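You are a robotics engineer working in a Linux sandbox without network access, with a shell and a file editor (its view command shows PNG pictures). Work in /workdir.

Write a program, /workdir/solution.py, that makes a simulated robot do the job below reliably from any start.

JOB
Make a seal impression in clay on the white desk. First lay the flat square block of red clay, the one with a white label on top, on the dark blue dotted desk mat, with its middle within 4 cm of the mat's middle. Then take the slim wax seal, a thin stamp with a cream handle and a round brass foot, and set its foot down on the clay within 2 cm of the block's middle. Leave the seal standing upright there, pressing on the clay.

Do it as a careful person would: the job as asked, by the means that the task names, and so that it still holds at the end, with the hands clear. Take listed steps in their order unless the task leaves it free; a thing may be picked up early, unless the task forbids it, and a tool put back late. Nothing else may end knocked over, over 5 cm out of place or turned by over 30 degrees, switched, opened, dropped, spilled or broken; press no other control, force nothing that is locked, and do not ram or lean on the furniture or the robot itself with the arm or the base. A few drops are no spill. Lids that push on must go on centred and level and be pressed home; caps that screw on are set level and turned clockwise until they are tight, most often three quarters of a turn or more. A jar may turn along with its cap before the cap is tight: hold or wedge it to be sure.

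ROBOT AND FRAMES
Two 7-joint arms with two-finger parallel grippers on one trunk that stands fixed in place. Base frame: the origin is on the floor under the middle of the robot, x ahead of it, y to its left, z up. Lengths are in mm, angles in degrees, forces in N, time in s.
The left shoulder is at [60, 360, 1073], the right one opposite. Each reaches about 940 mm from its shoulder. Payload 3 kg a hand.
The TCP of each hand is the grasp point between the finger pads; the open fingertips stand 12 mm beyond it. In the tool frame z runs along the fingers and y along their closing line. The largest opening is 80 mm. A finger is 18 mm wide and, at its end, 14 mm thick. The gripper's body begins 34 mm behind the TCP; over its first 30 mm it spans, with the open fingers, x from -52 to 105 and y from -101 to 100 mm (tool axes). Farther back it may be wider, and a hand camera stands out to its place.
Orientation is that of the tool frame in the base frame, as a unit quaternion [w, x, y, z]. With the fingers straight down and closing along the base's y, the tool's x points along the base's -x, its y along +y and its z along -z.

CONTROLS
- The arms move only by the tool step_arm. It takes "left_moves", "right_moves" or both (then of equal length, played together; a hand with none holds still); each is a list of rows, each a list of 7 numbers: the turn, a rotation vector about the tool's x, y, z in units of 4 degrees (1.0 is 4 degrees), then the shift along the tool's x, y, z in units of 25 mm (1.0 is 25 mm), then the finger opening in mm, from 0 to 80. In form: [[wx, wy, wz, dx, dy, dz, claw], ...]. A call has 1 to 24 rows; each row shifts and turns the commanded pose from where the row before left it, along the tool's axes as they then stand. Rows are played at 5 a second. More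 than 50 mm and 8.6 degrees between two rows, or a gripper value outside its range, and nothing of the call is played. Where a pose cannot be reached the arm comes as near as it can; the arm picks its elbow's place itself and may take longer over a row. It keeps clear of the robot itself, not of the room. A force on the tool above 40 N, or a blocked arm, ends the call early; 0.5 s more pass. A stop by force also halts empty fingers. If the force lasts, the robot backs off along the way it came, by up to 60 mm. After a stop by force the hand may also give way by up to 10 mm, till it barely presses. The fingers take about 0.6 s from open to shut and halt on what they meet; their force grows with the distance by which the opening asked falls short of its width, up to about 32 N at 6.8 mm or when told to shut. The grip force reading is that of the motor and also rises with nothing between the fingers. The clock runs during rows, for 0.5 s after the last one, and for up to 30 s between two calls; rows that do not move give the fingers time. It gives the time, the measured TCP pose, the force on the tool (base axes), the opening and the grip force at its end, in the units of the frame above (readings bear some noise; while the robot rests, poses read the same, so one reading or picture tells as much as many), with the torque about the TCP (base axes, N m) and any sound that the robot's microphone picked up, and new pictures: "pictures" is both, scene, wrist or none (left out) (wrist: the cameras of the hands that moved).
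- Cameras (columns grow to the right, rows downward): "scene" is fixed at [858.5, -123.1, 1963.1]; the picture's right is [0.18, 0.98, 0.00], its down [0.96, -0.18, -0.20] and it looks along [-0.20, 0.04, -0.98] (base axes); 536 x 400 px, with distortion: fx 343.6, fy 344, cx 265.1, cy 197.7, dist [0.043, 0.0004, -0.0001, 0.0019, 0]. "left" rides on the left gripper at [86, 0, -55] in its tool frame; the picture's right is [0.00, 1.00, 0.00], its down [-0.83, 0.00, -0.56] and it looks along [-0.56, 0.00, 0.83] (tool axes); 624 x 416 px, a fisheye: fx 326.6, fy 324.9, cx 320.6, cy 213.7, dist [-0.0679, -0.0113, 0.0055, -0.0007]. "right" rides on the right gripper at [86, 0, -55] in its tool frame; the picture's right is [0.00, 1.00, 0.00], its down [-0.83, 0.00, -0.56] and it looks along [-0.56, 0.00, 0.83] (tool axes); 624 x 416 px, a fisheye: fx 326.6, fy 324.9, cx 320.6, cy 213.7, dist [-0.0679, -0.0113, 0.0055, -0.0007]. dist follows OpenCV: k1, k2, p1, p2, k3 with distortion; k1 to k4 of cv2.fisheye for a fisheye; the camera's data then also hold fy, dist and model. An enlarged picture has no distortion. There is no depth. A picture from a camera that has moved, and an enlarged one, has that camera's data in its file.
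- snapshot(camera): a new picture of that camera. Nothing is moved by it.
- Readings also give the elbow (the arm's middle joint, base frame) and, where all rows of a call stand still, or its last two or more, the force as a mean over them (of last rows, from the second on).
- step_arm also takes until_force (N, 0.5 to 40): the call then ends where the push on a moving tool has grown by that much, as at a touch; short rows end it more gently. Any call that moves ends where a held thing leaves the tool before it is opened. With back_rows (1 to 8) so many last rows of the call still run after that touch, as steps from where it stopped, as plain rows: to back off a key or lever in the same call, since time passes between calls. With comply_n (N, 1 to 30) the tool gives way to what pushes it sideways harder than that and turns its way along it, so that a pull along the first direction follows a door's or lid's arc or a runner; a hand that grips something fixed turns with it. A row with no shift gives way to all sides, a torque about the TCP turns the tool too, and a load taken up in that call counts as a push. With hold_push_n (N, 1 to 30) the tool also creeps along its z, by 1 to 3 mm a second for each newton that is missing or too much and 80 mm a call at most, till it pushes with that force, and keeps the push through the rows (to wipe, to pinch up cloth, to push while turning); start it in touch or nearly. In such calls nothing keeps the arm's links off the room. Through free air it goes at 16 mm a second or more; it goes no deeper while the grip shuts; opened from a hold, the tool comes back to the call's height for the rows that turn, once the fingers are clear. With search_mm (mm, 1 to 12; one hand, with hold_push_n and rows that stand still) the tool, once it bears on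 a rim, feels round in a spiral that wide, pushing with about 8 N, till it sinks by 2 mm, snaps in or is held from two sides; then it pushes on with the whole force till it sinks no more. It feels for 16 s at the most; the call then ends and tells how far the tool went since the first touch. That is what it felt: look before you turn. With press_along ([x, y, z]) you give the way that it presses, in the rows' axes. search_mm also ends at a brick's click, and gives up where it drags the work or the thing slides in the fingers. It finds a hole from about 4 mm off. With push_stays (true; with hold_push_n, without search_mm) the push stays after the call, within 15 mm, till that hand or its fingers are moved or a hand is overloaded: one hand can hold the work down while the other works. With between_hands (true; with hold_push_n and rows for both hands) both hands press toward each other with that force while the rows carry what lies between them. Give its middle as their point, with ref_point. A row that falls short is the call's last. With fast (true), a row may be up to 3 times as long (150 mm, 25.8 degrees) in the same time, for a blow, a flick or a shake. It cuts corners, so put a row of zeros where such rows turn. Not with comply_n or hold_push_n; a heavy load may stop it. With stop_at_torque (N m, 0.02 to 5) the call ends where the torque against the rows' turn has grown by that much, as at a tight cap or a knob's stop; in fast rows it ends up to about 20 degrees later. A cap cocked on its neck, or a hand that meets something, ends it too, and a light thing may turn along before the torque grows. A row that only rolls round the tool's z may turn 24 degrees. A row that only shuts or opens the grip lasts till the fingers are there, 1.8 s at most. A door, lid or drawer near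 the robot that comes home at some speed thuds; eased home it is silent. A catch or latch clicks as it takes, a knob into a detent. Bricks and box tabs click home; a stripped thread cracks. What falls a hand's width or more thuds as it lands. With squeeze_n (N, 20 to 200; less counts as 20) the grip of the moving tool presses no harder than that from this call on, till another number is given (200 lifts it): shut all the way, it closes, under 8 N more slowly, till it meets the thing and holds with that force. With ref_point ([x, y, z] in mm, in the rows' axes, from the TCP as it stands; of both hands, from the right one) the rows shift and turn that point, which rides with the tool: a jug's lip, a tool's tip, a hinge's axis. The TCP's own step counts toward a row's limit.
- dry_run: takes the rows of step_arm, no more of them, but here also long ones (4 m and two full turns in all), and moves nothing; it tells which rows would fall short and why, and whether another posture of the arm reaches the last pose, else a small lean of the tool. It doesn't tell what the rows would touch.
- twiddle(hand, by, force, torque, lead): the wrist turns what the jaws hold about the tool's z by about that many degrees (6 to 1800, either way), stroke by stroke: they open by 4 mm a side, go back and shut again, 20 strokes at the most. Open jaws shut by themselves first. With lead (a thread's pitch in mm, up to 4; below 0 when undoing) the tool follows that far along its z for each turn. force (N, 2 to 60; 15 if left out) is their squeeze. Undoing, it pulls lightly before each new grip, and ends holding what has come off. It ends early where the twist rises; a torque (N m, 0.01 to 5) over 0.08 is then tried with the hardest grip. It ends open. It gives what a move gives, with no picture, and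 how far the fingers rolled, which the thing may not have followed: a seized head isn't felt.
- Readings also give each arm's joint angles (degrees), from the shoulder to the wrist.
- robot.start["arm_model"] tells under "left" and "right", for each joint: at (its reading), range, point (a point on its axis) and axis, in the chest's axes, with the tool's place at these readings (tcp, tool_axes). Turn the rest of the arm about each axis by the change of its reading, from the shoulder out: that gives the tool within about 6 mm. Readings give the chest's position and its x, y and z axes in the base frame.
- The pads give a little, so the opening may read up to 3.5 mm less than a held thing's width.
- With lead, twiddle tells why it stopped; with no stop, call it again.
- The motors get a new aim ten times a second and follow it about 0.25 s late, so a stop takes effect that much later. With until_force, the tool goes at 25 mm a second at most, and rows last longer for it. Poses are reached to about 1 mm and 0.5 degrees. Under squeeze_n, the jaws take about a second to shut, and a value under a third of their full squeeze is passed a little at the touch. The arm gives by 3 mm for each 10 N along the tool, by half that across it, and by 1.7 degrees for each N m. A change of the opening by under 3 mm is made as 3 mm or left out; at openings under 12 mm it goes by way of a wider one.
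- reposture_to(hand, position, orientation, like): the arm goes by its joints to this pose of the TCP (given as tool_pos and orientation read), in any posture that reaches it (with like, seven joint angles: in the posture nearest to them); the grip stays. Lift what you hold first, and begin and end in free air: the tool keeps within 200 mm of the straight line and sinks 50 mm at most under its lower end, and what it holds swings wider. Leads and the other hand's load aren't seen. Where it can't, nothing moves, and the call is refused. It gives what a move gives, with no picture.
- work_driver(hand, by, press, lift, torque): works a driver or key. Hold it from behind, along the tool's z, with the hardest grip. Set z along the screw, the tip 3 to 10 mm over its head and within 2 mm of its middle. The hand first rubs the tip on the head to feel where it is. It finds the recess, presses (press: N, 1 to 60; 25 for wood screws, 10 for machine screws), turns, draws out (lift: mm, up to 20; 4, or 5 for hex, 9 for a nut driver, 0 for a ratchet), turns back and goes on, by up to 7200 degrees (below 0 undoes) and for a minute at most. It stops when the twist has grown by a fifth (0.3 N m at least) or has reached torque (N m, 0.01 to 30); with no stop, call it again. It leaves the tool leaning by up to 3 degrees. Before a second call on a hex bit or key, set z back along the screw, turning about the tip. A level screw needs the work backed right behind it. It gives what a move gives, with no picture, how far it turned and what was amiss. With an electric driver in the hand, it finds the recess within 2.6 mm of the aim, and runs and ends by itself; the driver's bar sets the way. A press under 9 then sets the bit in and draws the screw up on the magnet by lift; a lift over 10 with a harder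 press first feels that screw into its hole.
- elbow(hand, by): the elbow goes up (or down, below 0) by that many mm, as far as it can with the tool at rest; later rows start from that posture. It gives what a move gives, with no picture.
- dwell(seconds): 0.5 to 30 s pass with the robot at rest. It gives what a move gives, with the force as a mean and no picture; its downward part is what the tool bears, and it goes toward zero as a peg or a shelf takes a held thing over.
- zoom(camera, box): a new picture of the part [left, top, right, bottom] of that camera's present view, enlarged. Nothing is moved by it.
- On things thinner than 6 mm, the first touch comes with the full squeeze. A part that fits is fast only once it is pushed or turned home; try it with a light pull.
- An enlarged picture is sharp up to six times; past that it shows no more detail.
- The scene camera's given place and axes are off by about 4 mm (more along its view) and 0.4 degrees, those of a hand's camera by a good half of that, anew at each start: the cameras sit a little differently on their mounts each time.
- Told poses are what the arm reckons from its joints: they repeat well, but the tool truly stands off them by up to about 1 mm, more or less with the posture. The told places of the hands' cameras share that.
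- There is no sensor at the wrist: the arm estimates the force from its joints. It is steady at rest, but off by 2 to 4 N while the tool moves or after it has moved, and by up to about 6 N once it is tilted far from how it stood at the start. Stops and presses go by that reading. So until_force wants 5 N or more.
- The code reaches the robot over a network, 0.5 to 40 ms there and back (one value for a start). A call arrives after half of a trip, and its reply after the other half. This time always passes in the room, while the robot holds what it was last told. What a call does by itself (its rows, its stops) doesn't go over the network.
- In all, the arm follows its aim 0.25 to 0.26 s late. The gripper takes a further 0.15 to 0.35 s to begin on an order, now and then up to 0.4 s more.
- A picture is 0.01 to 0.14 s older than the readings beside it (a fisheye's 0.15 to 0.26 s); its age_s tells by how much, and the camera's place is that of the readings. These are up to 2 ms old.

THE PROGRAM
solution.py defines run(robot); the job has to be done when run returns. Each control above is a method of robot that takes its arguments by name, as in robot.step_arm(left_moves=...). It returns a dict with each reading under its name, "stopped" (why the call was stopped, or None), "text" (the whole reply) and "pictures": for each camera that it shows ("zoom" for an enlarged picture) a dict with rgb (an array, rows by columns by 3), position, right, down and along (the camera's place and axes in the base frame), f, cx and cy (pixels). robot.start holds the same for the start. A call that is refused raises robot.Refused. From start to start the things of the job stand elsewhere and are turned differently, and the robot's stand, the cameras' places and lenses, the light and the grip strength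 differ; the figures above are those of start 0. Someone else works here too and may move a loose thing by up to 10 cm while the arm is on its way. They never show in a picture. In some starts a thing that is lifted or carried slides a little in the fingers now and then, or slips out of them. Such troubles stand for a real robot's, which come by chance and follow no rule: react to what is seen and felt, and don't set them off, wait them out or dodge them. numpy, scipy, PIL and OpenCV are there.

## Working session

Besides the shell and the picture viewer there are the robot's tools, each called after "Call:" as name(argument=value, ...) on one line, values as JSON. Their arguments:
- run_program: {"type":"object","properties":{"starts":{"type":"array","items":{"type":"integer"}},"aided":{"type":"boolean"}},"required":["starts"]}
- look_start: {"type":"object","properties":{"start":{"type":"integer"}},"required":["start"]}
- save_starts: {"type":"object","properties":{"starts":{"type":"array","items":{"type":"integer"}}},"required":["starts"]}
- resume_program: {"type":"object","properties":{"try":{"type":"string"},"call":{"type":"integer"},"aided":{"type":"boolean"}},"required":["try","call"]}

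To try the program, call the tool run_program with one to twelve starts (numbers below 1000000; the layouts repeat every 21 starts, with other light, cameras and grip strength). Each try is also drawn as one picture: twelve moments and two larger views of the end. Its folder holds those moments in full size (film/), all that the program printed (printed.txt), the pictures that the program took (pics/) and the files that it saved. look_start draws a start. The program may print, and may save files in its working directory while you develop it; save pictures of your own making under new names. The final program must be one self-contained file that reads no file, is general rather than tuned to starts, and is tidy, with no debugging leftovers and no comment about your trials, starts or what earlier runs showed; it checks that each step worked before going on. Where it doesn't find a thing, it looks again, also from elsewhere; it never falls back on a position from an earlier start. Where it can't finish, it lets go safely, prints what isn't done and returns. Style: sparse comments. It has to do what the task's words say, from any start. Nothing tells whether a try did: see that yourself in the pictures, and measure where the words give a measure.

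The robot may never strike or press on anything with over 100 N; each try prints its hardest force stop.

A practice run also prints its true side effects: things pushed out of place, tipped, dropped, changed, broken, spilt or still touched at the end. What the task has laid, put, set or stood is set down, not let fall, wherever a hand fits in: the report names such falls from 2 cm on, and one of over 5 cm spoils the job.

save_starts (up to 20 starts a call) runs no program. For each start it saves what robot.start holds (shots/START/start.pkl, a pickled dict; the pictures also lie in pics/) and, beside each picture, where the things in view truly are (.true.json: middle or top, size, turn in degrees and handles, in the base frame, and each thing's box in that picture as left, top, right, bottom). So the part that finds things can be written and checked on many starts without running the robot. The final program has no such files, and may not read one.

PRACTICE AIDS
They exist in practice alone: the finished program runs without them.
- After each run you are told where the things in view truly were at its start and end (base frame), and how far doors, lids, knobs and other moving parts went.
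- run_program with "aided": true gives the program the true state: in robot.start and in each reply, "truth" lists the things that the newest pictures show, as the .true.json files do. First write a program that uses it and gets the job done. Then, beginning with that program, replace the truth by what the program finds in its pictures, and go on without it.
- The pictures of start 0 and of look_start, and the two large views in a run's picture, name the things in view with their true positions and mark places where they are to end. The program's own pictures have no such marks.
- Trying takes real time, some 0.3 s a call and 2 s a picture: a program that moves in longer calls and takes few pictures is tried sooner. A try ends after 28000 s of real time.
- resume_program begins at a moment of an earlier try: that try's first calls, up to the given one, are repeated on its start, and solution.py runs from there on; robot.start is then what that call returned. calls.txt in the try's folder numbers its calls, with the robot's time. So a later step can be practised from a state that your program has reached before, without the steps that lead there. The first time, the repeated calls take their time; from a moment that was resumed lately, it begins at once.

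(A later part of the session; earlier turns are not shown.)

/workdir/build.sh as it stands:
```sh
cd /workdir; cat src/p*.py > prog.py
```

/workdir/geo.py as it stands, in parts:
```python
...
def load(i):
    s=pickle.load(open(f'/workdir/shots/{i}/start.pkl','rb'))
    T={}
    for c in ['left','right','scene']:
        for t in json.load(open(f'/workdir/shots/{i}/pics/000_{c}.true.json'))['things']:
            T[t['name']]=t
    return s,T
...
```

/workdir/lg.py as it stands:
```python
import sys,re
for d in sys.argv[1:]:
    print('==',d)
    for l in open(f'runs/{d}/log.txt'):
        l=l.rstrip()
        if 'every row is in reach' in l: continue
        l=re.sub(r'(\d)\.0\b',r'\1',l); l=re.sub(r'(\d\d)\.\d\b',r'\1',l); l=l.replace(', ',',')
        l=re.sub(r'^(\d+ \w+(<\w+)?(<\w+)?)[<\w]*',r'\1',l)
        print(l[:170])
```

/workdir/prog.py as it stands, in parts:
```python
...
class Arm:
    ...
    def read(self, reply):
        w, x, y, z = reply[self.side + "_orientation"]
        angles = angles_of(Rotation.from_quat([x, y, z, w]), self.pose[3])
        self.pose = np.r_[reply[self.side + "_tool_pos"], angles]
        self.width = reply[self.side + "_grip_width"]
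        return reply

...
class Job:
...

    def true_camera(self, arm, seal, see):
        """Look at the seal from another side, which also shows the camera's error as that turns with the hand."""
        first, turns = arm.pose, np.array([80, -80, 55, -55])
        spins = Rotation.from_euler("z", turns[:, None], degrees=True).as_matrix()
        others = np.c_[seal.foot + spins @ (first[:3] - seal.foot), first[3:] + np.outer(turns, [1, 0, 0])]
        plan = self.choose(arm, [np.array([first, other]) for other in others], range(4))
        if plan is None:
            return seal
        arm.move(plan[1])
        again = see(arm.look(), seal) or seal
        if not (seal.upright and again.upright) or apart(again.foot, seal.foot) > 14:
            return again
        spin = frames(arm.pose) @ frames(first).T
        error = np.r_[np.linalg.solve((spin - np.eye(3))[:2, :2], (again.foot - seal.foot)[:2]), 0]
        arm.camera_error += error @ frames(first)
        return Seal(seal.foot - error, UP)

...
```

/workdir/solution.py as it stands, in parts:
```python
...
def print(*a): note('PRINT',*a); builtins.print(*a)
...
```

```bash
cd /workdir && sh build.sh && cp prog.py solution.py && python -m pyflakes solution.py 2>&1 | head; awk 'length>120{print FILENAME": "FNR": "length}' solution.py; diff v028.py solution.py | grep '^>' | cut -c3-; grep -n -B3 -A1 "^# -----" solution.py | head -60
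```

```text
python3.13: No module named pyflakes
KNOB, WAIST = 64.0, 36.0  # from the foot to the handle's thickest and thinnest part
    @property
    def knob(self):
        return self.foot + KNOB * self.axis

                     fit_lying(view, view.on_level(pixel, z + FOOT_RADIUS), (z - level) / KNOB)]
    score, best = max(fits, key=lambda f: f[0], default=(0, None))
    if best is None or score < (0.85 if best.axis @ likely > 0.9 else 0.95):
        return None

    def bonus(seal):
        """Seen aslant, a standing seal has much the outline of one that lies pointing away."""
        sight = unit(best.knob - view.position)
        alike = np.linalg.norm(np.cross(seal.knob - view.position, sight)) < 22
        return (seal.axis @ likely > 0.9) * (0.5 if alike else 0.15)

    return max(fits, key=lambda f: f[0] + bonus(f[1]))[1]
        self.camera_error = np.zeros(3)
        view.position -= frame @ self.camera_error
    """Ways to take the seal: by the knob where it stands or can be stood up, else by the waist."""
    behind = 180 + arm.outward(seal.knob)
        poses = np.c_[np.tile(seal.knob, (len(turn), 1)), behind + turn, lean, 0 * turn]
        return coming_down(arm, poses), 0.2 * np.abs(turn) + 0.5 * np.abs(lean + 15)
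    pointing = wrap(bearing(seal.axis) - behind)
    options = grid([WAIST], range(-360, 361, 180), range(-50, 51, 25), (-25, -10, 10, 25, 35, 45))
    if abs(pointing) < 70 and seal.axis[2] > -0.1:
        options = np.r_[options, [[KNOB, -180 * arm.sign, 0, 45]]]
    height, turn, askew, lean = options.T
    yaw = behind + pointing + turn + askew
    places = seal.foot + height[:, None] * seal.axis + (2.5 - FOOT_RADIUS + tip_drop(lean))[:, None] * UP
    costs = 50 + 0.05 * np.abs(yaw - behind + 45 * arm.sign) + 0.015 * lean ** 2 + 0.5 * np.abs(askew)
    return coming_down(arm, np.c_[places, yaw, lean, 0 * yaw]), costs * (height == WAIST)
    ROUNDS = 30
        """Look at the seal from another side, which also shows the camera's error as that turns with the hand."""
        first, turns = arm.pose, np.array([80, -80, 55, -55])
        if plan is None:
            return seal
        arm.move(plan[1])
        again = see(arm.look(), seal) or seal
        if not (seal.upright and again.upright) or apart(again.foot, seal.foot) > 14:
            return again
        spin = frames(arm.pose) @ frames(first).T
        error = np.r_[np.linalg.solve((spin - np.eye(3))[:2, :2], (again.foot - seal.foot)[:2]), 0]
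        arm.camera_error += error @ frames(first)
        return Seal(seal.foot - error, UP)
            if isinstance(thing, Seal):
            if seen is not None and not has_moved(thing, seen, 7) and not has_turned(thing, seen):
            self.barred.append(stops[2])
        """Come down and grip; the way stays barred if that fails."""
        self.barred.append(stops[2])
        self.barred.pop()
        self.take(arm, seal, see, stops, (8, 26))
        frame = frames(arm.pose)
        foot = (seal.foot - arm.pose[:3]) @ frame * [1, 0, 1]
        axis = frame @ unit(seal.axis @ frame * [1, 0, 1])  # the fingers turn it into line
            self.carry_seal(arm, foot, axis, SEAL_LIFT, over)
            lift = max(over[2] - seal.foot[2], 0) + FOOT_RADIUS * (1 - axis[2])
            self.carry_seal(arm, foot, axis, lift, aside)
        endings, costs = [], []
        if axis[2] > 0.9 or np.linalg.norm(foot) > KNOB - 12:
            for turn in (0, 20, -20, 40, -40, 65, -65):
                endings.append(np.r_[arm.outward(target) + 180 + turn, uprighted(arm, axis)[1:]])
                costs.append(0.2 * abs(turn))
        if axis[2] <= 0.9:
            ready = wrap(self.arms[0].outward(target) + 210 - bearing(axis))
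            for turn in range(-360, 361, 20):
                endings.append(arm.pose[3:] + [ready + turn, 0, 0])
                costs.append(100 + 0.2 * abs(wrap(turn)))
        route = self.choose(arm, seal_routes(arm, foot, lift, target, endings), costs, skin=hand_skin(20), margin=4)
    lying = isinstance(before, Seal) and not before.upright
    return apart(before[0], after[0]) > limit * (2.5 if lying else 1)


def has_turned(before, after):
        return before.axis @ after.axis < 0.95
    return abs(wrap(before.yaw - after.yaw, 90)) > 6
90-    return DESK + MAT_THICK * over_mat(mat, point)
91-
92-
93:# ---------------------------------------------------------------- pictures
94-
--
390-    return seal if score > 0.7 else None
391-
392-
393:# ---------------------------------------------------------------- arms
394-
--
545-        return "every row is in reach" in self.robot.dry_run(**{self.side + "_moves": rows})["text"]
546-
547-
548:# ---------------------------------------------------------------- obstacles
549-
--
630-        return self.clearance(skin @ np.swapaxes(frames(poses), -1, -2) + poses[..., None, :3]).min(-1)
631-
632-
633:# ---------------------------------------------------------------- plans
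634-
--
735-                heappush(queue, (cost + np.mean(np.maximum(30 - gaps, 0) ** 2) / 6, True, k))
736-
737-
738:# ---------------------------------------------------------------- the job
739-
```

```bash
cd /workdir && sed -i 's/true_camera/second_look/g' src/p6_job.py && sh build.sh && cp prog.py solution.py && python - <<'E'
import ast,re
s=open('solution.py').read(); t=ast.parse(s)
names=set()
for n in ast.walk(t):
    if isinstance(n,(ast.FunctionDef,ast.ClassDef)): names.add(n.name)
    if isinstance(n,ast.Name) and isinstance(n.ctx,ast.Store): names.add(n.id)
    if isinstance(n,ast.alias): names.add(n.asname or n.name)
    if isinstance(n,ast.arg): names.add(n.arg)
print([n for n in names if len(re.findall(r'\b'+n+r'\b',s))<2])
print(re.findall(r'open\(|truth|pickle|json',s))
E
wc -l solution.py
```

```text
['run']
[]
1119 solution.py
```

Call:
run_program(starts=[1010,1011,1012,1013,1014,1015,1016,1017,1018,1019,1020,1021])

```text
start 1010: the program ran to its end; ended at 115 s after 70 calls; force stops 0; side effects: none; picture: runs/034_start1010/film.png
truly, at the start (base frame, mm): clay block middle [871.0, -398.0, 758.0], turned 11.0 degrees; dotted desk mat middle [633.0, -125.0, 751.0], turned 180.0 degrees; wax seal middle [548.0, 210.0, 790.0], turned -148.0 degrees; note pad middle [620.0, -510.0, 774.0], turned 171.0 degrees; order pad middle [640.0, -518.0, 766.0], turned -176.0 degrees; spiral sketchbook middle [635.0, -520.0, 756.0], turned 177.0 degrees; fineliner middle [639.0, -755.0, 791.0], turned -177.0 degrees; flower pen middle [955.0, -585.0, 872.0], turned 180.0 degrees; spiral diary middle [630.0, -750.0, 775.0], turned 176.0 degrees; pen case lid middle [640.0, -770.0, 805.0], turned to -0.0 degrees (shut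 0.0, open 110.0); fineliner middle [640.0, -770.0, 791.0], turned -177.0 degrees; pen case middle [640.0, -770.0, 793.0], turned -177.0 degrees
truly, at the end (base frame, mm): clay block middle [639.0, -126.0, 761.0], turned 12.0 degrees; dotted desk mat middle [633.0, -125.0, 751.0], turned 180.0 degrees; wax seal middle [638.0, -125.0, 809.0], turned -171.0 degrees; note pad middle [620.0, -510.0, 774.0], turned 171.0 degrees; order pad middle [640.0, -518.0, 766.0], turned -176.0 degrees; spiral sketchbook middle [635.0, -520.0, 756.0], turned 177.0 degrees
truly, parts that move: pen case lid turns from 0 (shut) to 110 (open) degrees: -0 at the start, -0 to -0 on the way, -0 at the end; stapler arm turns from 0 (shut) to 6 (open) degrees: -0 at the start, -0 to -0 on the way, -0 at the end; clip case lid turns from 0 (shut) to 110 (open) degrees: -0 at the start, -0 to -0 on the way, -0 at the end
Done: the seal stands on the clay.

start 1011: the program ran to its end; ended at 156 s after 93 calls; force stops 0; side effects: none; picture: runs/034_start1011/film.png
truly, at the start (base frame, mm): clay block middle [926.0, -372.0, 758.0], turned 99.0 degrees; dotted desk mat middle [633.0, -75.0, 751.0], turned 180.0 degrees; wax seal middle [762.0, 349.0, 790.0], turned 102.0 degrees; sliding window middle [496.0, -987.0, 1087.0], slid to 0.0 (shut 0.0, open 450.0); painted stone middle [185.0, -922.0, 769.0], turned 180.0 degrees; pen case lid middle [640.0, -720.0, 805.0], turned to -0.0 degrees (shut 0.0, open 110.0); fineliner middle [639.0, -705.0, 791.0], turned -177.0 degrees; fineliner middle [640.0, -720.0, 791.0], turned -177.0 degrees; pen case middle [640.0, -720.0, 793.0], turned -177.0 degrees; spiral diary middle [630.0, -700.0, 775.0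], turned 176.0 degrees; fineliner middle [640.0, -735.0, 791.0], turned -177.0 degrees; card folder middle [640.0, -700.0, 758.0], turned -178.0 degrees; market leaflet middle [-40.0, -862.0, 883.0], its own corners [[20.0, -832.0, 797.0], [-100.0, -832.0, 797.0], [-100.0, -869.0, 976.0], [20.0, -869.0, 976.0]], 21% lying open; staple box middle [870.0, -70.0, 794.0], turned 180.0 degrees
truly, at the end (base frame, mm): clay block middle [640.0, -78.0, 761.0], turned 97.0 degrees; dotted desk mat middle [633.0, -75.0, 751.0], turned 180.0 degrees; wax seal middle [639.0, -76.0, 809.0], turned 69.0 degrees; note pad middle [620.0, -460.0, 774.0], turned 171.0 degrees; order pad middle [640.0, -468.0, 766.0], turned -176.0 degrees; spiral sketchbook middle [635.0, -470.0, 756.0], turned 177.0 degrees; fineliner middle [639.0, -705.0, 791.0], turned -177.0 degrees; spiral diary middle [630.0, -700.0, 775.0], turned 176.0 degrees; pen case lid middle [640.0, -720.0, 805.0], turned to -0.0 degrees (shut 0.0, open 110.0); fineliner middle [640.0, -720.0, 791.0], turned -177.0 degrees; pen case middle [640.0, -720.0, 793.0], turned -177.0 degrees; card folder middle [640.0, -700.0, 758.0], turned -178.0 degrees; fineliner middle [640.0, -735.0, 791.0], turned -177.0 degrees
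truly, parts that move: sliding window slides from 0 (shut) to 450 (open) mm: 0 at the start, 0 to 0 on the way, 0 at the end; pen case lid turns from 0 (shut) to 110 (open) degrees: -0 at the start, -0 to -0 on the way, -0 at the end; stapler arm turns from 0 (shut) to 6 (open) degrees: -0 at the start, -0 to -0 on the way, -0 at the end; desk lamp power button slides from 0 (shut) to 2 (open) mm: -0 at the start, -0 to -0 on the way, -0 at the end; clip case lid turns from 0 (shut) to 110 (open) degrees: -0 at the start, -0 to -0 on the way, -0 at the end
Setback: the fingertip didn't come down on the clay
Done: the seal stands on the clay.

start 1012: the program ran to its end; ended at 146 s after 96 calls; force stops 0; side effects: none; picture: runs/034_start1012/film.png
truly, at the start (base frame, mm): clay block middle [834.0, -368.0, 758.0], turned 119.0 degrees; dotted desk mat middle [633.0, -75.0, 751.0], turned 180.0 degrees; wax seal middle [542.0, 354.0, 790.0], turned -12.0 degrees; note pad middle [620.0, -460.0, 774.0], turned 171.0 degrees; order pad middle [640.0, -468.0, 766.0], turned -176.0 degrees; spiral sketchbook middle [635.0, -470.0, 756.0], turned 177.0 degrees; staple box middle [870.0, -70.0, 794.0], turned 180.0 degrees; stapler arm middle [933.0, -16.0, 792.0], turned to -0.0 degrees (shut 0.0, open 6.0); fineliner middle [639.0, -705.0, 791.0], turned -177.0 degrees; spiral diary middle [630.0, -700.0, 775.0], turned 176.0 degrees; binder clip middle [933.0, 110.0, 756.0], turned -158.0 degrees; binder clip middle [935.0, 80.0, 756.0], turned 158.0 degrees; pen case lid middle [640.0, -720.0, 805.0], turned to -0.0 degrees (shut 0.0, open 110.0); binder clip middle [938.0, 50.0, 756.0], turned 174.0 degrees; card folder middle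 [640.0, -700.0, 758.0], turned -178.0 degrees; fineliner middle [640.0, -720.0, 791.0], turned -177.0 degrees
truly, at the end (base frame, mm): clay block middle [639.0, -75.0, 761.0], turned 109.0 degrees; dotted desk mat middle [633.0, -75.0, 751.0], turned 180.0 degrees; wax seal middle [639.0, -73.0, 809.0], turned -48.0 degrees; note pad middle [620.0, -460.0, 774.0], turned 171.0 degrees; order pad middle [640.0, -468.0, 766.0], turned -176.0 degrees; spiral sketchbook middle [635.0, -470.0, 756.0], turned 177.0 degrees; fineliner middle [639.0, -705.0, 791.0], turned -177.0 degrees; spiral diary middle [630.0, -700.0, 775.0], turned 176.0 degrees; pen case lid middle [640.0, -720.0, 805.0], turned to -0.0 degrees (shut 0.0, open 110.0); fineliner middle [640.0, -720.0, 791.0], turned -177.0 degrees; pen case middle [640.0, -720.0, 793.0], turned -177.0 degrees; card folder middle [640.0, -700.0, 758.0], turned -178.0 degrees; fineliner middle [640.0, -735.0, 791.0], turned -177.0 degrees
truly, parts that move: stapler arm turns from 0 (shut) to 6 (open) degrees: -0 at the start, -0 to -0 on the way, -0 at the end; pen case lid turns from 0 (shut) to 110 (open) degrees: -0 at the start, -0 to -0 on the way, -0 at the end; desk lamp power button slides from 0 (shut) to 2 (open) mm: -0 at the start, -0 to -0 on the way, -0 at the end; clip case lid turns from 0 (shut) to 110 (open) degrees: -0 at the start, -0 to -0 on the way, -0 at the end
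Setback: the thing slipped out of the fingers
Setback: the thing slipped out of the fingers
Done: the seal stands on the clay.

start 1013: the program ran to its end; ended at 105 s after 62 calls; force stops 0; side effects: none; picture: runs/034_start1013/film.png
truly, at the start (base frame, mm): clay block middle [923.0, -395.0, 758.0], turned -85.0 degrees; dotted desk mat middle [633.0, -125.0, 751.0], turned 180.0 degrees; wax seal middle [583.0, 262.0, 790.0], turned -9.0 degrees; painted stone middle [185.0, -972.0, 769.0], turned -180.0 degrees; sliding window middle [496.0, -1036.0, 1087.0], slid to 0.0 (shut 0.0, open 450.0); binder clip middle [933.0, 61.0, 756.0], turned -157.0 degrees; pen case lid middle [640.0, -769.0, 805.0], turned to -0.0 degrees (shut 0.0, open 110.0); binder clip middle [935.0, 31.0, 756.0], turned 158.0 degrees; staple box middle [870.0, -120.0, 794.0], turned 180.0 degrees; fineliner middle [639.0, -755.0, 791.0], turned -177.0 degrees; spiral diary middle [630.0, -750.0, 775.0], turned 176.0 degrees; fineliner middle [640.0, -770.0, 791.0], turned -177.0 degrees; pen case middle [640.0, -770.0, 793.0], turned -177.0 degrees; fineliner middle [641.0, -785.0, 791.0], turned -177.0 degrees; binder clip middle [938.0, 1.0, 756.0], turned 174.0 degrees; stapler arm middle [933.0, -66.0, 792.0], turned to -0.0 degrees (shut 0.0, open 6.0)
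truly, at the end (base frame, mm): clay block middle [632.0, -123.0, 761.0], turned -86.0 degrees; dotted desk mat middle [633.0, -125.0, 751.0], turned 180.0 degrees; wax seal middle [631.0, -123.0, 809.0], turned -38.0 degrees; note pad middle [620.0, -510.0, 774.0], turned 171.0 degrees; order pad middle [640.0, -518.0, 766.0], turned -176.0 degrees; spiral sketchbook middle [635.0, -520.0, 756.0], turned 177.0 degrees
truly, parts that move: sliding window slides from 0 (shut) to 450 (open) mm: 0 at the start, 0 to 0 on the way, 0 at the end; pen case lid turns from 0 (shut) to 110 (open) degrees: -0 at the start, -0 to -0 on the way, -0 at the end; stapler arm turns from 0 (shut) to 6 (open) degrees: -0 at the start, -0 to -0 on the way, -0 at the end; clip case lid turns from 0 (shut) to 110 (open) degrees: -0 at the start, -0 to -0 on the way, -0 at the end
Done: the seal stands on the clay.

start 1014: the program ran to its end; ended at 111 s after 71 calls; force stops 0; side effects: none; picture: runs/034_start1014/film.png
truly, at the start (base frame, mm): clay block middle [898.0, -382.0, 758.0], turned -48.0 degrees; dotted desk mat middle [633.0, -125.0, 751.0], turned 180.0 degrees; wax seal middle [537.0, 265.0, 790.0], turned -20.0 degrees; note pad middle [620.0, -510.0, 774.0], turned 171.0 degrees; order pad middle [640.0, -518.0, 766.0], turned -176.0 degrees; spiral sketchbook middle [635.0, -520.0, 756.0], turned 177.0 degrees; binder clip middle [933.0, 61.0, 756.0], turned -157.0 degrees; binder clip middle [935.0, 31.0, 756.0], turned 158.0 degrees; staple box middle [870.0, -120.0, 794.0], turned 180.0 degrees; binder clip middle [938.0, 1.0, 756.0], turned 174.0 degrees; stapler arm middle [933.0, -66.0, 792.0], turned to -0.0 degrees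 (shut 0.0, open 6.0)
truly, at the end (base frame, mm): clay block middle [635.0, -129.0, 761.0], turned -49.0 degrees; dotted desk mat middle [633.0, -125.0, 751.0], turned -180.0 degrees; wax seal middle [633.0, -129.0, 809.0], turned -41.0 degrees; note pad middle [620.0, -510.0, 774.0], turned 171.0 degrees; order pad middle [640.0, -518.0, 766.0], turned -176.0 degrees; spiral sketchbook middle [635.0, -520.0, 756.0], turned 177.0 degrees
truly, parts that move: stapler arm turns from 0 (shut) to 6 (open) degrees: -0 at the start, -0 to -0 on the way, -0 at the end; pen case lid turns from 0 (shut) to 110 (open) degrees: -0 at the start, -0 to -0 on the way, -0 at the end; desk lamp power button slides from 0 (shut) to 2 (open) mm: -0 at the start, -0 to -0 on the way, -0 at the end; clip case lid turns from 0 (shut) to 110 (open) degrees: -0 at the start, -0 to -0 on the way, -0 at the end
Done: the seal stands on the clay.

start 1015: the program ran to its end; ended at 100 s after 62 calls; force stops 0; side effects: none; picture: runs/034_start1015/film.png
truly, at the start (base frame, mm): clay block middle [885.0, -343.0, 758.0], turned -48.0 degrees; dotted desk mat middle [633.0, -75.0, 751.0], turned 180.0 degrees; wax seal middle [529.0, 292.0, 790.0], turned -24.0 degrees; binder clip middle [933.0, 110.0, 756.0], turned -158.0 degrees; sliding window middle [496.0, -987.0, 1087.0], slid to 0.0 (shut 0.0, open 450.0); staple box middle [870.0, -70.0, 794.0], turned 180.0 degrees; binder clip middle [935.0, 80.0, 756.0], turned 158.0 degrees; binder clip middle [938.0, 50.0, 756.0], turned 174.0 degrees; stapler arm middle [933.0, -16.0, 792.0], turned to -0.0 degrees (shut 0.0, open 6.0); painted stone middle [185.0, -922.0, 769.0], turned 180.0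 degrees; clip case lid middle [980.0, 85.0, 771.0], turned to -0.0 degrees (shut 0.0, open 110.0); binder clip middle [977.0, 114.0, 756.0], turned -175.0 degrees; binder clip middle [980.0, 84.0, 756.0], turned -176.0 degrees; clip case middle [980.0, 85.0, 759.0], turned -175.0 degrees; stapler middle [940.0, -15.0, 765.0], turned -84.0 degrees; pen case lid middle [640.0, -720.0, 805.0], turned to -0.0 degrees (shut 0.0, open 110.0)
truly, at the end (base frame, mm): clay block middle [635.0, -76.0, 761.0], turned -48.0 degrees; dotted desk mat middle [633.0, -75.0, 751.0], turned 180.0 degrees; wax seal middle [636.0, -75.0, 809.0], turned -53.0 degrees; note pad middle [620.0, -460.0, 774.0], turned 171.0 degrees; order pad middle [640.0, -468.0, 766.0], turned -176.0 degrees; spiral sketchbook middle [635.0, -470.0, 756.0], turned 177.0 degrees; fineliner middle [639.0, -705.0, 791.0], turned -177.0 degrees; spiral diary middle [630.0, -700.0, 775.0], turned 176.0 degrees; pen case lid middle [640.0, -720.0, 805.0], turned to -0.0 degrees (shut 0.0, open 110.0); fineliner middle [640.0, -720.0, 791.0], turned -177.0 degrees; pen case middle [640.0, -720.0, 793.0], turned -177.0 degrees; card folder middle [640.0, -700.0, 758.0], turned -178.0 degrees; fineliner middle [640.0, -735.0, 791.0], turned -177.0 degrees
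truly, parts that move: sliding window slides from 0 (shut) to 450 (open) mm: 0 at the start, 0 to 0 on the way, 0 at the end; stapler arm turns from 0 (shut) to 6 (open) degrees: -0 at the start, -0 to -0 on the way, -0 at the end; clip case lid turns from 0 (shut) to 110 (open) degrees: -0 at the start, -0 to -0 on the way, -0 at the end; pen case lid turns from 0 (shut) to 110 (open) degrees: -0 at the start, -0 to -0 on the way, -0 at the end; desk lamp power button slides from 0 (shut) to 2 (open) mm: -0 at the start, -0 to -0 on the way, -0 at the end
Done: the seal stands on the clay.

start 1016: the program ran to its end; ended at 106 s after 62 calls; force stops 0; side effects: none; picture: runs/034_start1016/film.png
truly, at the start (base frame, mm): clay block middle [911.0, -455.0, 758.0], turned 114.0 degrees; dotted desk mat middle [633.0, -125.0, 751.0], turned 180.0 degrees; wax seal middle [606.0, 296.0, 790.0], turned -79.0 degrees; painted stone middle [185.0, -972.0, 769.0], turned -180.0 degrees; binder clip middle [935.0, 31.0, 756.0], turned 158.0 degrees; staple box middle [870.0, -120.0, 794.0], turned 180.0 degrees; stapler arm middle [933.0, -66.0, 792.0], turned to -0.0 degrees (shut 0.0, open 6.0); pen case lid middle [640.0, -769.0, 805.0], turned to -0.0 degrees (shut 0.0, open 110.0); spiral diary middle [630.0, -750.0, 775.0], turned 176.0 degrees; fineliner middle [639.0, -755.0, 791.0], turned -177.0 degrees; sliding window middle [496.0, -1036.0, 1087.0], slid to 0.0 (shut 0.0, open 450.0); fineliner middle [640.0, -770.0, 791.0], turned -177.0 degrees; pen case middle [640.0, -770.0, 793.0], turned -177.0 degrees; clip case lid middle [980.0, 36.0, 771.0], turned to -0.0 degrees (shut 0.0, open 110.0); fineliner middle [641.0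, -785.0, 791.0], turned -177.0 degrees; binder clip middle [980.0, 35.0, 756.0], turned -176.0 degrees
truly, at the end (base frame, mm): clay block middle [638.0, -126.0, 761.0], turned 126.0 degrees; dotted desk mat middle [633.0, -125.0, 751.0], turned -180.0 degrees; wax seal middle [637.0, -125.0, 809.0], turned -112.0 degrees; note pad middle [620.0, -510.0, 774.0], turned 171.0 degrees; order pad middle [640.0, -518.0, 766.0], turned -176.0 degrees; spiral sketchbook middle [635.0, -520.0, 756.0], turned 177.0 degrees
truly, parts that move: stapler arm turns from 0 (shut) to 6 (open) degrees: -0 at the start, -0 to -0 on the way, -0 at the end; pen case lid turns from 0 (shut) to 110 (open) degrees: -0 at the start, -0 to -0 on the way, -0 at the end; sliding window slides from 0 (shut) to 450 (open) mm: 0 at the start, 0 to 0 on the way, 0 at the end; clip case lid turns from 0 (shut) to 110 (open) degrees: -0 at the start, -0 to -0 on the way, -0 at the end; desk lamp power button slides from 0 (shut) to 2 (open) mm: -0 at the start, -0 to -0 on the way, -0 at the end
Done: the seal stands on the clay.

start 1017: the program ran to its end; ended at 102 s after 62 calls; force stops 0; side effects: none; picture: runs/034_start1017/film.png
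truly, at the start (base frame, mm): clay block middle [840.0, -388.0, 758.0], turned 109.0 degrees; dotted desk mat middle [633.0, -125.0, 751.0], turned 180.0 degrees; wax seal middle [825.0, 261.0, 790.0], turned 123.0 degrees; note pad middle [620.0, -510.0, 774.0], turned 171.0 degrees; order pad middle [640.0, -518.0, 766.0], turned -176.0 degrees; spiral sketchbook middle [635.0, -520.0, 756.0], turned 177.0 degrees; fineliner middle [639.0, -755.0, 791.0], turned -177.0 degrees; spiral diary middle [630.0, -750.0, 775.0], turned 176.0 degrees; staple box middle [870.0, -120.0, 794.0], turned 180.0 degrees; pen case lid middle [640.0, -769.0, 805.0], turned to -0.0 degrees (shut 0.0, open 110.0); card folder middle [640.0, -750.0, 758.0], turned -178.0 degrees; fineliner middle [640.0, -770.0, 791.0], turned -177.0 degrees; pen case middle [640.0, -770.0, 793.0], turned -177.0 degrees; flower pen middle [955.0, -585.0, 872.0], turned -180.0 degrees
truly, at the end (base frame, mm): clay block middle [630.0, -126.0, 761.0], turned 109.0 degrees; dotted desk mat middle [633.0, -125.0, 751.0], turned 180.0 degrees; wax seal middle [630.0, -126.0, 809.0], turned 90.0 degrees; note pad middle [620.0, -510.0, 774.0], turned 171.0 degrees; order pad middle [640.0, -518.0, 766.0], turned -176.0 degrees; spiral sketchbook middle [635.0, -520.0, 756.0], turned 177.0 degrees
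truly, parts that move: pen case lid turns from 0 (shut) to 110 (open) degrees: -0 at the start, -0 to -0 on the way, -0 at the end; stapler arm turns from 0 (shut) to 6 (open) degrees: -0 at the start, -0 to -0 on the way, -0 at the end; clip case lid turns from 0 (shut) to 110 (open) degrees: -0 at the start, -0 to -0 on the way, -0 at the end
Done: the seal stands on the clay.

start 1018: the program ran to its end; ended at 104 s after 62 calls; force stops 0; side effects: none; picture: runs/034_start1018/film.png
truly, at the start (base frame, mm): clay block middle [871.0, -409.0, 758.0], turned -127.0 degrees; dotted desk mat middle [633.0, -75.0, 751.0], turned 180.0 degrees; wax seal middle [694.0, 239.0, 790.0], turned -96.0 degrees; note pad middle [620.0, -460.0, 774.0], turned 171.0 degrees; order pad middle [640.0, -468.0, 766.0], turned -176.0 degrees; spiral sketchbook middle [635.0, -470.0, 756.0], turned 177.0 degrees; fineliner middle [639.0, -705.0, 791.0], turned -177.0 degrees; staple box middle [870.0, -70.0, 794.0], turned 180.0 degrees; pen case lid middle [640.0, -720.0, 805.0], turned to -0.0 degrees (shut 0.0, open 110.0); spiral diary middle [630.0, -700.0, 775.0], turned 176.0 degrees; fineliner middle [640.0, -720.0, 791.0], turned -177.0 degrees; pen case middle [640.0, -720.0, 793.0], turned -177.0 degrees; card folder middle [640.0, -700.0, 758.0], turned -178.0 degrees; fineliner middle [640.0, -735.0, 791.0], turned -177.0 degrees; stapler arm middle [933.0, -16.0, 792.0], turned to -0.0 degrees (shut 0.0, open 6.0); binder clip middle [935.0, 80.0, 756.0], turned 158.0 degrees
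truly, at the end (base frame, mm): clay block middle [630.0, -75.0, 761.0], turned -128.0 degrees; dotted desk mat middle [633.0, -75.0, 751.0], turned 180.0 degrees; wax seal middle [630.0, -74.0, 809.0], turned -123.0 degrees; note pad middle [620.0, -460.0, 774.0], turned 171.0 degrees; order pad middle [640.0, -468.0, 766.0], turned -176.0 degrees; spiral sketchbook middle [635.0, -470.0, 756.0], turned 177.0 degrees; fineliner middle [639.0, -705.0, 791.0], turned -177.0 degrees; spiral diary middle [630.0, -700.0, 775.0], turned 176.0 degrees; pen case lid middle [640.0, -720.0, 805.0], turned to -0.0 degrees (shut 0.0, open 110.0); fineliner middle [640.0, -720.0, 791.0], turned -177.0 degrees; pen case middle [640.0, -720.0, 793.0], turned -177.0 degrees; card folder middle [640.0, -700.0, 758.0], turned -178.0 degrees; fineliner middle [640.0, -735.0, 791.0], turned -177.0 degrees
truly, parts that move: pen case lid turns from 0 (shut) to 110 (open) degrees: -0 at the start, -0 to -0 on the way, -0 at the end; stapler arm turns from 0 (shut) to 6 (open) degrees: -0 at the start, -0 to -0 on the way, -0 at the end; desk lamp power button slides from 0 (shut) to 2 (open) mm: -0 at the start, -0 to -0 on the way, -0 at the end; clip case lid turns from 0 (shut) to 110 (open) degrees: -0 at the start, -0 to -0 on the way, -0 at the end
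Done: the seal stands on the clay.

start 1019: the program ran to its end; ended at 104 s after 63 calls; force stops 0; side effects: none; picture: runs/034_start1019/film.png
truly, at the start (base frame, mm): clay block middle [845.0, -284.0, 758.0], turned 28.0 degrees; dotted desk mat middle [633.0, -25.0, 751.0], turned 180.0 degrees; wax seal middle [889.0, 390.0, 790.0], turned -16.0 degrees; note pad middle [620.0, -410.0, 774.0], turned 171.0 degrees; order pad middle [640.0, -418.0, 766.0], turned -176.0 degrees; spiral sketchbook middle [635.0, -420.0, 756.0], turned 177.0 degrees; flower pen middle [955.0, -485.0, 872.0], turned -180.0 degrees; staple box middle [870.0, -20.0, 794.0], turned 180.0 degrees; flower pen middle [935.0, -535.0, 855.0], turned -180.0 degrees; sticker pack middle [950.0, -80.0, 830.0], turned 180.0 degrees; binder clip middle [933.0, 161.0, 756.0], turned -157.0 degrees; fineliner middle [639.0, -655.0, 791.0], turned -177.0 degrees; spiral diary middle [630.0, -650.0, 775.0], turned 176.0 degrees; binder clip middle [935.0, 131.0, 756.0], turned 158.0 degrees; pen case lid middle [640.0, -669.0, 805.0], turned to -0.0 degrees (shut 0.0, open 110.0); binder clip middle [938.0, 101.0, 756.0], turned 174.0 degrees
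truly, at the end (base frame, mm): clay block middle [635.0, -17.0, 761.0], turned 28.0 degrees; dotted desk mat middle [633.0, -25.0, 751.0], turned -180.0 degrees; wax seal middle [634.0, -17.0, 809.0], turned -51.0 degrees; note pad middle [620.0, -410.0, 774.0], turned 171.0 degrees; order pad middle [640.0, -418.0, 766.0], turned -176.0 degrees; spiral sketchbook middle [635.0, -420.0, 756.0], turned 177.0 degrees; fineliner middle [639.0, -655.0, 791.0], turned -177.0 degrees; spiral diary middle [630.0, -650.0, 775.0], turned 176.0 degrees; pen case lid middle [640.0, -669.0, 805.0], turned to -0.0 degrees (shut 0.0, open 110.0); fineliner middle [640.0, -670.0, 791.0], turned -177.0 degrees; pen case middle [640.0, -670.0, 793.0], turned -177.0 degrees; card folder middle [640.0, -650.0, 758.0], turned -178.0 degrees; fineliner middle [641.0, -685.0, 791.0], turned -177.0 degrees
truly, parts that move: pen case lid turns from 0 (shut) to 110 (open) degrees: -0 at the start, -0 to -0 on the way, -0 at the end; stapler arm turns from 0 (shut) to 6 (open) degrees: -0 at the start, -0 to -0 on the way, -0 at the end; clip case lid turns from 0 (shut) to 110 (open) degrees: -0 at the start, -0 to -0 on the way, -0 at the end
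Done: the seal stands on the clay.

start 1020: the program ran to its end; ended at 101 s after 62 calls; force stops 0; side effects: none; picture: runs/034_start1020/film.png
truly, at the start (base frame, mm): clay block middle [859.0, -383.0, 758.0], turned -137.0 degrees; dotted desk mat middle [633.0, -75.0, 751.0], turned 180.0 degrees; wax seal middle [665.0, 304.0, 790.0], turned 7.0 degrees; note pad middle [620.0, -460.0, 774.0], turned 171.0 degrees; order pad middle [640.0, -468.0, 766.0], turned -176.0 degrees; spiral sketchbook middle [635.0, -470.0, 756.0], turned 177.0 degrees; flower pen middle [955.0, -535.0, 872.0], turned 180.0 degrees; flower pen middle [935.0, -585.0, 855.0], turned 180.0 degrees; fineliner middle [639.0, -705.0, 791.0], turned -177.0 degrees; spiral diary middle [630.0, -700.0, 775.0], turned 176.0 degrees; pen case lid middle [640.0, -720.0, 805.0], turned to -0.0 degrees (shut 0.0, open 110.0); staple box middle [870.0, -70.0, 794.0], turned 180.0 degrees; fineliner middle [640.0, -720.0, 791.0], turned -177.0 degrees; card folder middle [640.0, -700.0, 758.0], turned -178.0 degrees; pen case middle [640.0, -720.0, 793.0], turned -177.0 degrees; sticker pack middle [950.0, -130.0, 830.0], turned 180.0 degrees
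truly, at the end (base frame, mm): clay block middle [641.0, -75.0, 761.0], turned -137.0 degrees; dotted desk mat middle [633.0, -75.0, 751.0], turned 180.0 degrees; wax seal middle [643.0, -76.0, 809.0], turned -24.0 degrees; note pad middle [620.0, -460.0, 774.0], turned 171.0 degrees; order pad middle [640.0, -468.0, 766.0], turned -176.0 degrees; spiral sketchbook middle [635.0, -470.0, 756.0], turned 177.0 degrees; fineliner middle [639.0, -705.0, 791.0], turned -177.0 degrees; spiral diary middle [630.0, -700.0, 775.0], turned 176.0 degrees; pen case lid middle [640.0, -720.0, 805.0], turned to -0.0 degrees (shut 0.0, open 110.0); fineliner middle [640.0, -720.0, 791.0], turned -177.0 degrees; pen case middle [640.0, -720.0, 793.0], turned -177.0 degrees; card folder middle [640.0, -700.0, 758.0], turned -178.0 degrees; fineliner middle [640.0, -735.0, 791.0], turned -177.0 degrees
truly, parts that move: pen case lid turns from 0 (shut) to 110 (open) degrees: -0 at the start, -0 to -0 on the way, -0 at the end; desk lamp power button slides from 0 (shut) to 2 (open) mm: -0 at the start, -0 to -0 on the way, -0 at the end; stapler arm turns from 0 (shut) to 6 (open) degrees: -0 at the start, -0 to -0 on the way, -0 at the end; clip case lid turns from 0 (shut) to 110 (open) degrees: -0 at the start, -0 to -0 on the way, -0 at the end
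Done: the seal stands on the clay.

start 1021: the program ran to its end; ended at 102 s after 63 calls; force stops 0; side effects: none; picture: runs/034_start1021/film.png
truly, at the start (base frame, mm): clay block middle [907.0, -363.0, 758.0], turned 73.0 degrees; dotted desk mat middle [633.0, -25.0, 751.0], turned 180.0 degrees; wax seal middle [798.0, 401.0, 790.0], turned -142.0 degrees; note pad middle [620.0, -410.0, 774.0], turned 171.0 degrees; order pad middle [640.0, -418.0, 766.0], turned -176.0 degrees; spiral sketchbook middle [635.0, -420.0, 756.0], turned 177.0 degrees; fineliner middle [639.0, -655.0, 791.0], turned -177.0 degrees; staple box middle [870.0, -20.0, 794.0], turned 180.0 degrees; spiral diary middle [630.0, -650.0, 775.0], turned 176.0 degrees; pen case lid middle [640.0, -670.0, 805.0], turned to -0.0 degrees (shut 0.0, open 110.0)
truly, at the end (base frame, mm): clay block middle [636.0, -25.0, 761.0], turned 73.0 degrees; dotted desk mat middle [633.0, -25.0, 751.0], turned 180.0 degrees; wax seal middle [634.0, -25.0, 809.0], turned -179.0 degrees; note pad middle [620.0, -410.0, 774.0], turned 171.0 degrees; order pad middle [640.0, -418.0, 766.0], turned -176.0 degrees; spiral sketchbook middle [635.0, -420.0, 756.0], turned 177.0 degrees; fineliner middle [639.0, -655.0, 791.0], turned -177.0 degrees; spiral diary middle [630.0, -650.0, 775.0], turned 176.0 degrees; pen case lid middle [640.0, -670.0, 805.0], turned to -0.0 degrees (shut 0.0, open 110.0); fineliner middle [640.0, -670.0, 791.0], turned -177.0 degrees; pen case middle [640.0, -670.0, 793.0], turned -177.0 degrees; card folder middle [640.0, -650.0, 758.0], turned -178.0 degrees; fineliner middle [641.0, -685.0, 791.0], turned -177.0 degrees
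truly, parts that move: pen case lid turns from 0 (shut) to 110 (open) degrees: -0 at the start, -0 to -0 on the way, -0 at the end; desk lamp power button slides from 0 (shut) to 2 (open) mm: -0 at the start, -0 to -0 on the way, -0 at the end; stapler arm turns from 0 (shut) to 6 (open) degrees: -0 at the start, -0 to -0 on the way, -0 at the end; clip case lid turns from 0 (shut) to 110 (open) degrees: -0 at the start, -0 to -0 on the way, -0 at the end
Done: the seal stands on the clay.
```

View /workdir/runs/034_start1011/film.png

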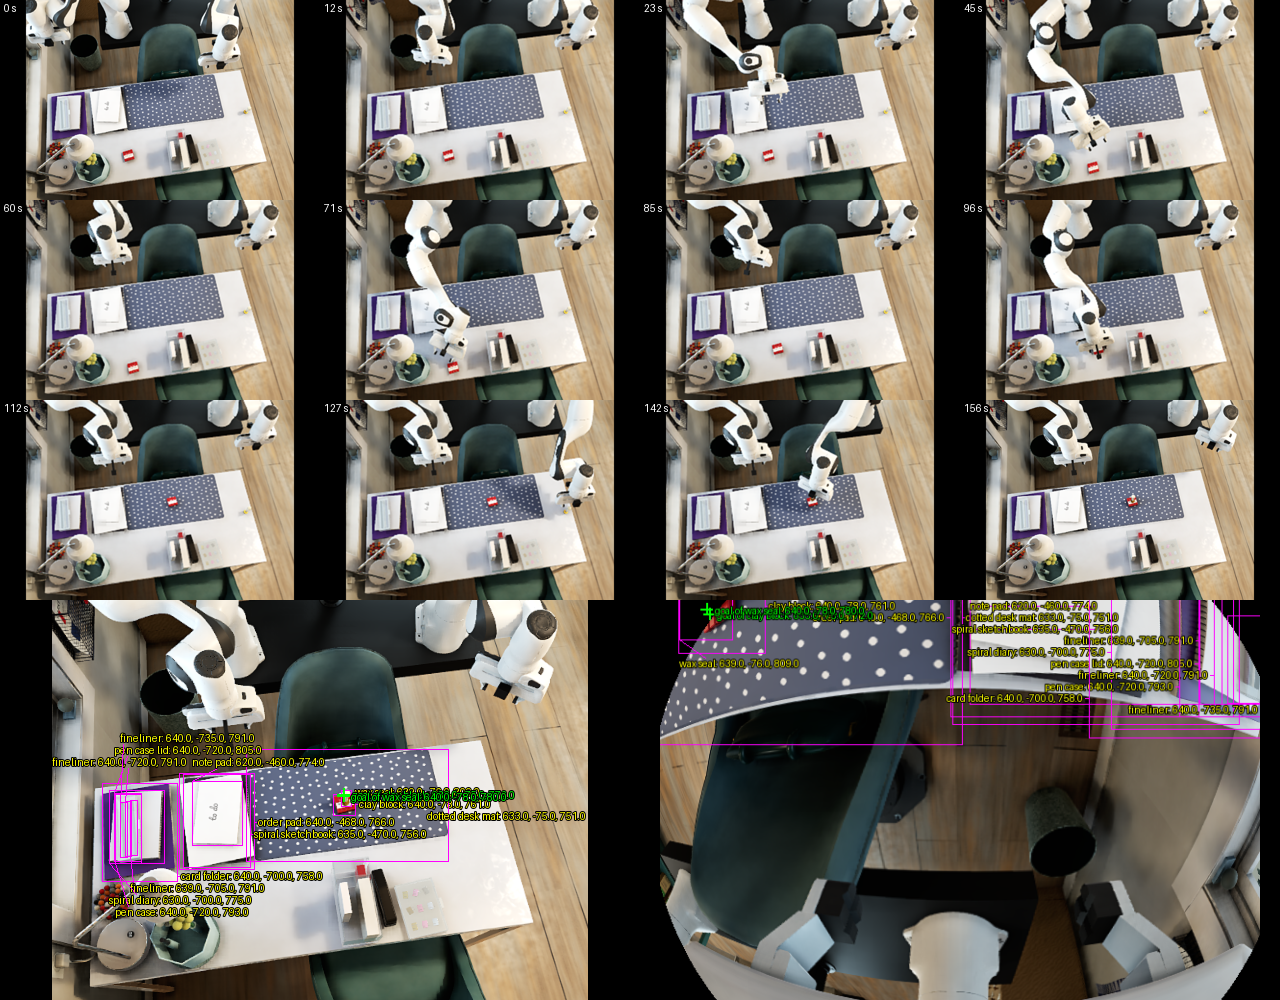

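```bash
cd /workdir && cp solution.py v034.py && cat prog.py dev_log.py > solution.py
```

```text
(no output)
```

Call:
run_program(starts=[1011], aided=true)

```text
start 1011: the program ran to its end; ended at 139 s after 86 calls; force stops 0; side effects: none; picture: runs/035_start1011/film.png
truly, at the start (base frame, mm): clay block middle [926.0, -372.0, 758.0], turned 99.0 degrees; dotted desk mat middle [633.0, -75.0, 751.0], turned 180.0 degrees; wax seal middle [762.0, 349.0, 790.0], turned 102.0 degrees; sliding window middle [496.0, -987.0, 1087.0], slid to 0.0 (shut 0.0, open 450.0); painted stone middle [185.0, -922.0, 769.0], turned 180.0 degrees; pen case lid middle [640.0, -720.0, 805.0], turned to -0.0 degrees (shut 0.0, open 110.0); fineliner middle [639.0, -705.0, 791.0], turned -177.0 degrees; fineliner middle [640.0, -720.0, 791.0], turned -177.0 degrees; pen case middle [640.0, -720.0, 793.0], turned -177.0 degrees; spiral diary middle [630.0, -700.0, 775.0], turned 176.0 degrees; fineliner middle [640.0, -735.0, 791.0], turned -177.0 degrees; card folder middle [640.0, -700.0, 758.0], turned -178.0 degrees; market leaflet middle [-40.0, -862.0, 883.0], its own corners [[20.0, -832.0, 797.0], [-100.0, -832.0, 797.0], [-100.0, -869.0, 976.0], [20.0, -869.0, 976.0]], 21% lying open; staple box middle [870.0, -70.0, 794.0], turned 180.0 degrees
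truly, at the end (base frame, mm): clay block middle [639.0, -78.0, 761.0], turned 98.0 degrees; dotted desk mat middle [633.0, -75.0, 751.0], turned 180.0 degrees; wax seal middle [638.0, -77.0, 809.0], turned 71.0 degrees; note pad middle [619.0, -463.0, 774.0], turned 172.0 degrees; order pad middle [640.0, -468.0, 766.0], turned -176.0 degrees; spiral sketchbook middle [635.0, -470.0, 756.0], turned 177.0 degrees; fineliner middle [639.0, -705.0, 791.0], turned -177.0 degrees; spiral diary middle [630.0, -700.0, 775.0], turned 176.0 degrees; pen case lid middle [640.0, -720.0, 805.0], turned to -0.0 degrees (shut 0.0, open 110.0); fineliner middle [640.0, -720.0, 791.0], turned -177.0 degrees; pen case middle [640.0, -720.0, 793.0], turned -177.0 degrees; card folder middle [640.0, -700.0, 758.0], turned -178.0 degrees; fineliner middle [640.0, -735.0, 791.0], turned -177.0 degrees
truly, parts that move: sliding window slides from 0 (shut) to 450 (open) mm: 0 at the start, 0 to 0 on the way, 0 at the end; pen case lid turns from 0 (shut) to 110 (open) degrees: -0 at the start, -0 to -0 on the way, -0 at the end; stapler arm turns from 0 (shut) to 6 (open) degrees: -0 at the start, -0 to -0 on the way, -0 at the end; desk lamp power button slides from 0 (shut) to 2 (open) mm: -0 at the start, -0 to -0 on the way, -0 at the end; clip case lid turns from 0 (shut) to 110 (open) degrees: -0 at the start, -0 to -0 on the way, -0 at the end
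Done: the seal stands on the clay.
```

```bash
cd /workdir && cp v034.py solution.py; python lg.py 035_start1011 2>/dev/null | sed -n '16,58p' | sed 's/ wax .*//'; cat runs/034_start1011/calls.txt | sed -n '20,48p' | tr '\n' ';'; python - <<'E'
import json,glob
for f in sorted(glob.glob('/workdir/runs/034_start1011/pics/*right.json'))[5:12]:
    j=json.load(open(f)); print(f[-14:],j['position'],j['along'],j['right'])
E
```

```text
13 look<survey<lay_clay 25 r [693,-367,989] [358,67,0.2] F [0.2,1.3,1.3] w 79  clay[926,-372,758]y99.0t0
    find_clay [[928,-372,750],9] 0.1
    choose 693 ([928,-372,768,369,26,0],[928,-372,768,369,26,0],17) 10
15 move<travel<close_in 37 r [873,-370,867] [9.6,25,-0.2] F [0.2,-0.1,0.9] w 79  clay[926,-372,758]y99.0t0
16 look<close_in<lay_clay 37 r [873,-371,867] [9.4,26,-0.3] F [0.3,-0.1,0.6] w 79  clay[926,-372,758]y99.0t0
    find_clay [[927,-372,750],8.3] 0.1
    choose 693 ([927,-372,768,368,26,0],[927,-372,768,368,26,0],17) 0.6
18 move<close_in<lay_clay 39 r [916,-373,806] [8.4,25,-0] F [-0.2,-0.1,1.2] w 79  clay[972,-392,758]y99.0t0
19 look<close_in<lay_clay 40 r [916,-372,806] [8.4,25,-0.2] F [0.3,-0.1,0.8] w 79  clay[978,-394,758]y99.0t0
    find_clay [[978,-394,750],8.1] 0.1
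20 move<close_in<lay_clay 42 r [872,-371,867] [8,26,0.1] F [0.6,1.2,0.4] w 79  clay[978,-394,758]y99.0t0
    choose 693 False 0.1
    choose 1540 ([949,-351,780,381,48,0],[850,-315,780,381,48,0],11) 1.3
22 move<travel<close_in 44 r [895,-351,881] [22,47,0.2] F [-0.4,0,0.1] w 79  clay[978,-394,758]y99.0t0
23 look<close_in<lay_clay 45 r [895,-351,881] [22,47,0.2] F [-0.4,0.1,0] w 79  clay[978,-394,758]y99.0t0
    find_clay [[978,-393,750],8.3] 0.1
    choose 693 False 0
    choose 1540 ([949,-351,780,381,48,0],[851,-315,780,381,48,0],11) 1.2
25 move<close_in<lay_clay 48 r [939,-352,819] [21,48,0.2] F [-0.2,1.4,0.2] w 79  clay[978,-394,758]y99.0t0
26 look<close_in<lay_clay 49 r [939,-352,818] [22,48,-0.1] F [0,1.1,0] w 79  clay[978,-394,758]y99.0t0
    find_clay [[978,-393,750],8.5] 0.1
27 move<slide<lay_clay 50 r [949,-350,793] [21,48,0.1] F [-0.1,0.6,1.2] w 79  clay[978,-394,758]y99.0t0
28 move<feel<slide 52 r [949,-350,780] [21,48,0] F [1.2,0.4,1.4] w 79 stopped in row 4 (right hand): the force on the tool changed by as muc clay[978,-394,758]y99.0t0 wax
29 move<feel<slide 53 r [949,-350,780] [22,48,-0.5] F [1.3,0.1,0.5] w 79 stopped in row 2 (right hand): the force on the tool changed by as muc clay[978,-394,758]y99.0t0 
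30 move<slide<lay_clay 56 r [851,-315,780] [21,48,-0.2] F [0.9,0.1,0.3] w 79  clay[902,-367,758]y98.0t0
31 move<withdraw 58 r [850,-314,820] [21,48,0] F [1.8,-0.1,-0.7] w 79  clay[901,-366,758]y99.0t0
32 move<travel<withdraw 62 r [460,-380,990] [0,-0,-0.1] F [0.8,0.6,-1] w 79  clay[901,-366,758]y99.0t0
33 locate_mat snapshot clay[901,-366,758]y99.0t0
    find_mat [[642,-76,750],0] 0.3
    find_clay [[903,-366,750],7.7] 0.2
    choose 693 ([903,-366,768,367,22,0],[903,-366,768,367,22,0],30) 0.7
35 move<travel<close_in 66 r [849,-365,867] [7.7,22,0] F [-0.1,0.6,0.6] w 79  clay[901,-366,758]y99.0t0
36 look<close_in<lay_clay 67 r [848,-365,868] [7.6,22,0] F [0,0.5,0.5] w 79  clay[901,-366,758]y99.0t0
    find_clay [[902,-366,750],7.8] 0
    choose 693 ([902,-366,768,367,22,0],[902,-366,768,367,22,0],31) 0.7
38 move<close_in<lay_clay 69 r [892,-365,806] [7.6,22,0] F [0.6,0.5,0.5] w 79  clay[901,-366,758]y99.0t0
39 look<close_in<lay_clay 70 r [892,-366,806] [8.1,22,0.2] F [1.2,0.1,0.6] w 79  clay[901,-366,758]y99.0t0
    find_clay [[902,-366,750],7.7] 0.1
40 move<take<lay_clay 71 r [892,-366,805] [7.6,22,0] F [1.1,0.1,0.8] w 79  clay[901,-366,758]y99.0t0
41 move<feel<take 73 r [902,-365,767] [7.6,22,0] F [0.1,0.7,0.9] w 79  clay[901,-366,758]y99.0t0
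42 look<take<lay_clay 74 r [902,-365,767] [7.6,22,0] F [0.1,0.5,0.9] w 79  clay[901,-366,758]y99.0t0
    find_clay [[903,-366,750],7.8] 0.1
43 grip<take<lay_clay 76 r [902,-365,767] [7.6,22,0] F [0,0.4,0.9] w 55  clay[900,-366,758]y98.0t0
20 42.5 s step_arm;21 43.4 s dry_run;22 45.1 s step_arm;23 46.1 s step_arm;24 47.4 s dry_run;25 48.8 s step_arm;26 49.8 s step_arm;27 52.0 s step_arm;28 53.4 s step_arm;29 55.5 s step_arm;30 60.0 s step_arm;31 60.0 s snapshot;32 61.5 s dry_run;33 65.6 s step_arm;34 66.6 s step_arm;35 67.9 s dry_run;36 70.0 s step_arm;37 71.0 s step_arm;38 73.2 s step_arm;39 74.7 s step_arm;40 75.8 s step_arm;41 79.3 s step_arm;42 80.7 s step_arm;43 84.6 s step_arm;44 84.7 s snapshot;45 85.2 s dry_run;46 89.1 s step_arm;47 90.0 s step_arm;48 90.5 s dry_run;021_right.json [926.9, -363.0, 954.2] [-0.1449, -0.0221, -0.9892] [0.1514, -0.9884, -0.0002]
025_right.json [970.0, -365.7, 892.2] [-0.1449, -0.022, -0.9892] [0.1513, -0.9884, -0.0001]
030_right.json [918.5, -319.2, 987.5] [0.1807, 0.2138, -0.96] [0.356, -0.9241, -0.1387]
033_right.json [962.7, -315.7, 926.1] [0.1858, 0.2146, -0.9589] [0.3599, -0.9229, -0.1368]
044_right.json [899.3, -381.5, 985.1] [0.2533, -0.2993, -0.9199] [-0.5447, -0.83, 0.1201]
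047_right.json [945.4, -386.6, 925.3] [0.2554, -0.3016, -0.9186] [-0.5519, -0.8256, 0.1176]
060_right.json [902.7, -315.1, 950.5] [-0.213, -0.0242, -0.9768] [0.1246, -0.9922, -0.0026]
```

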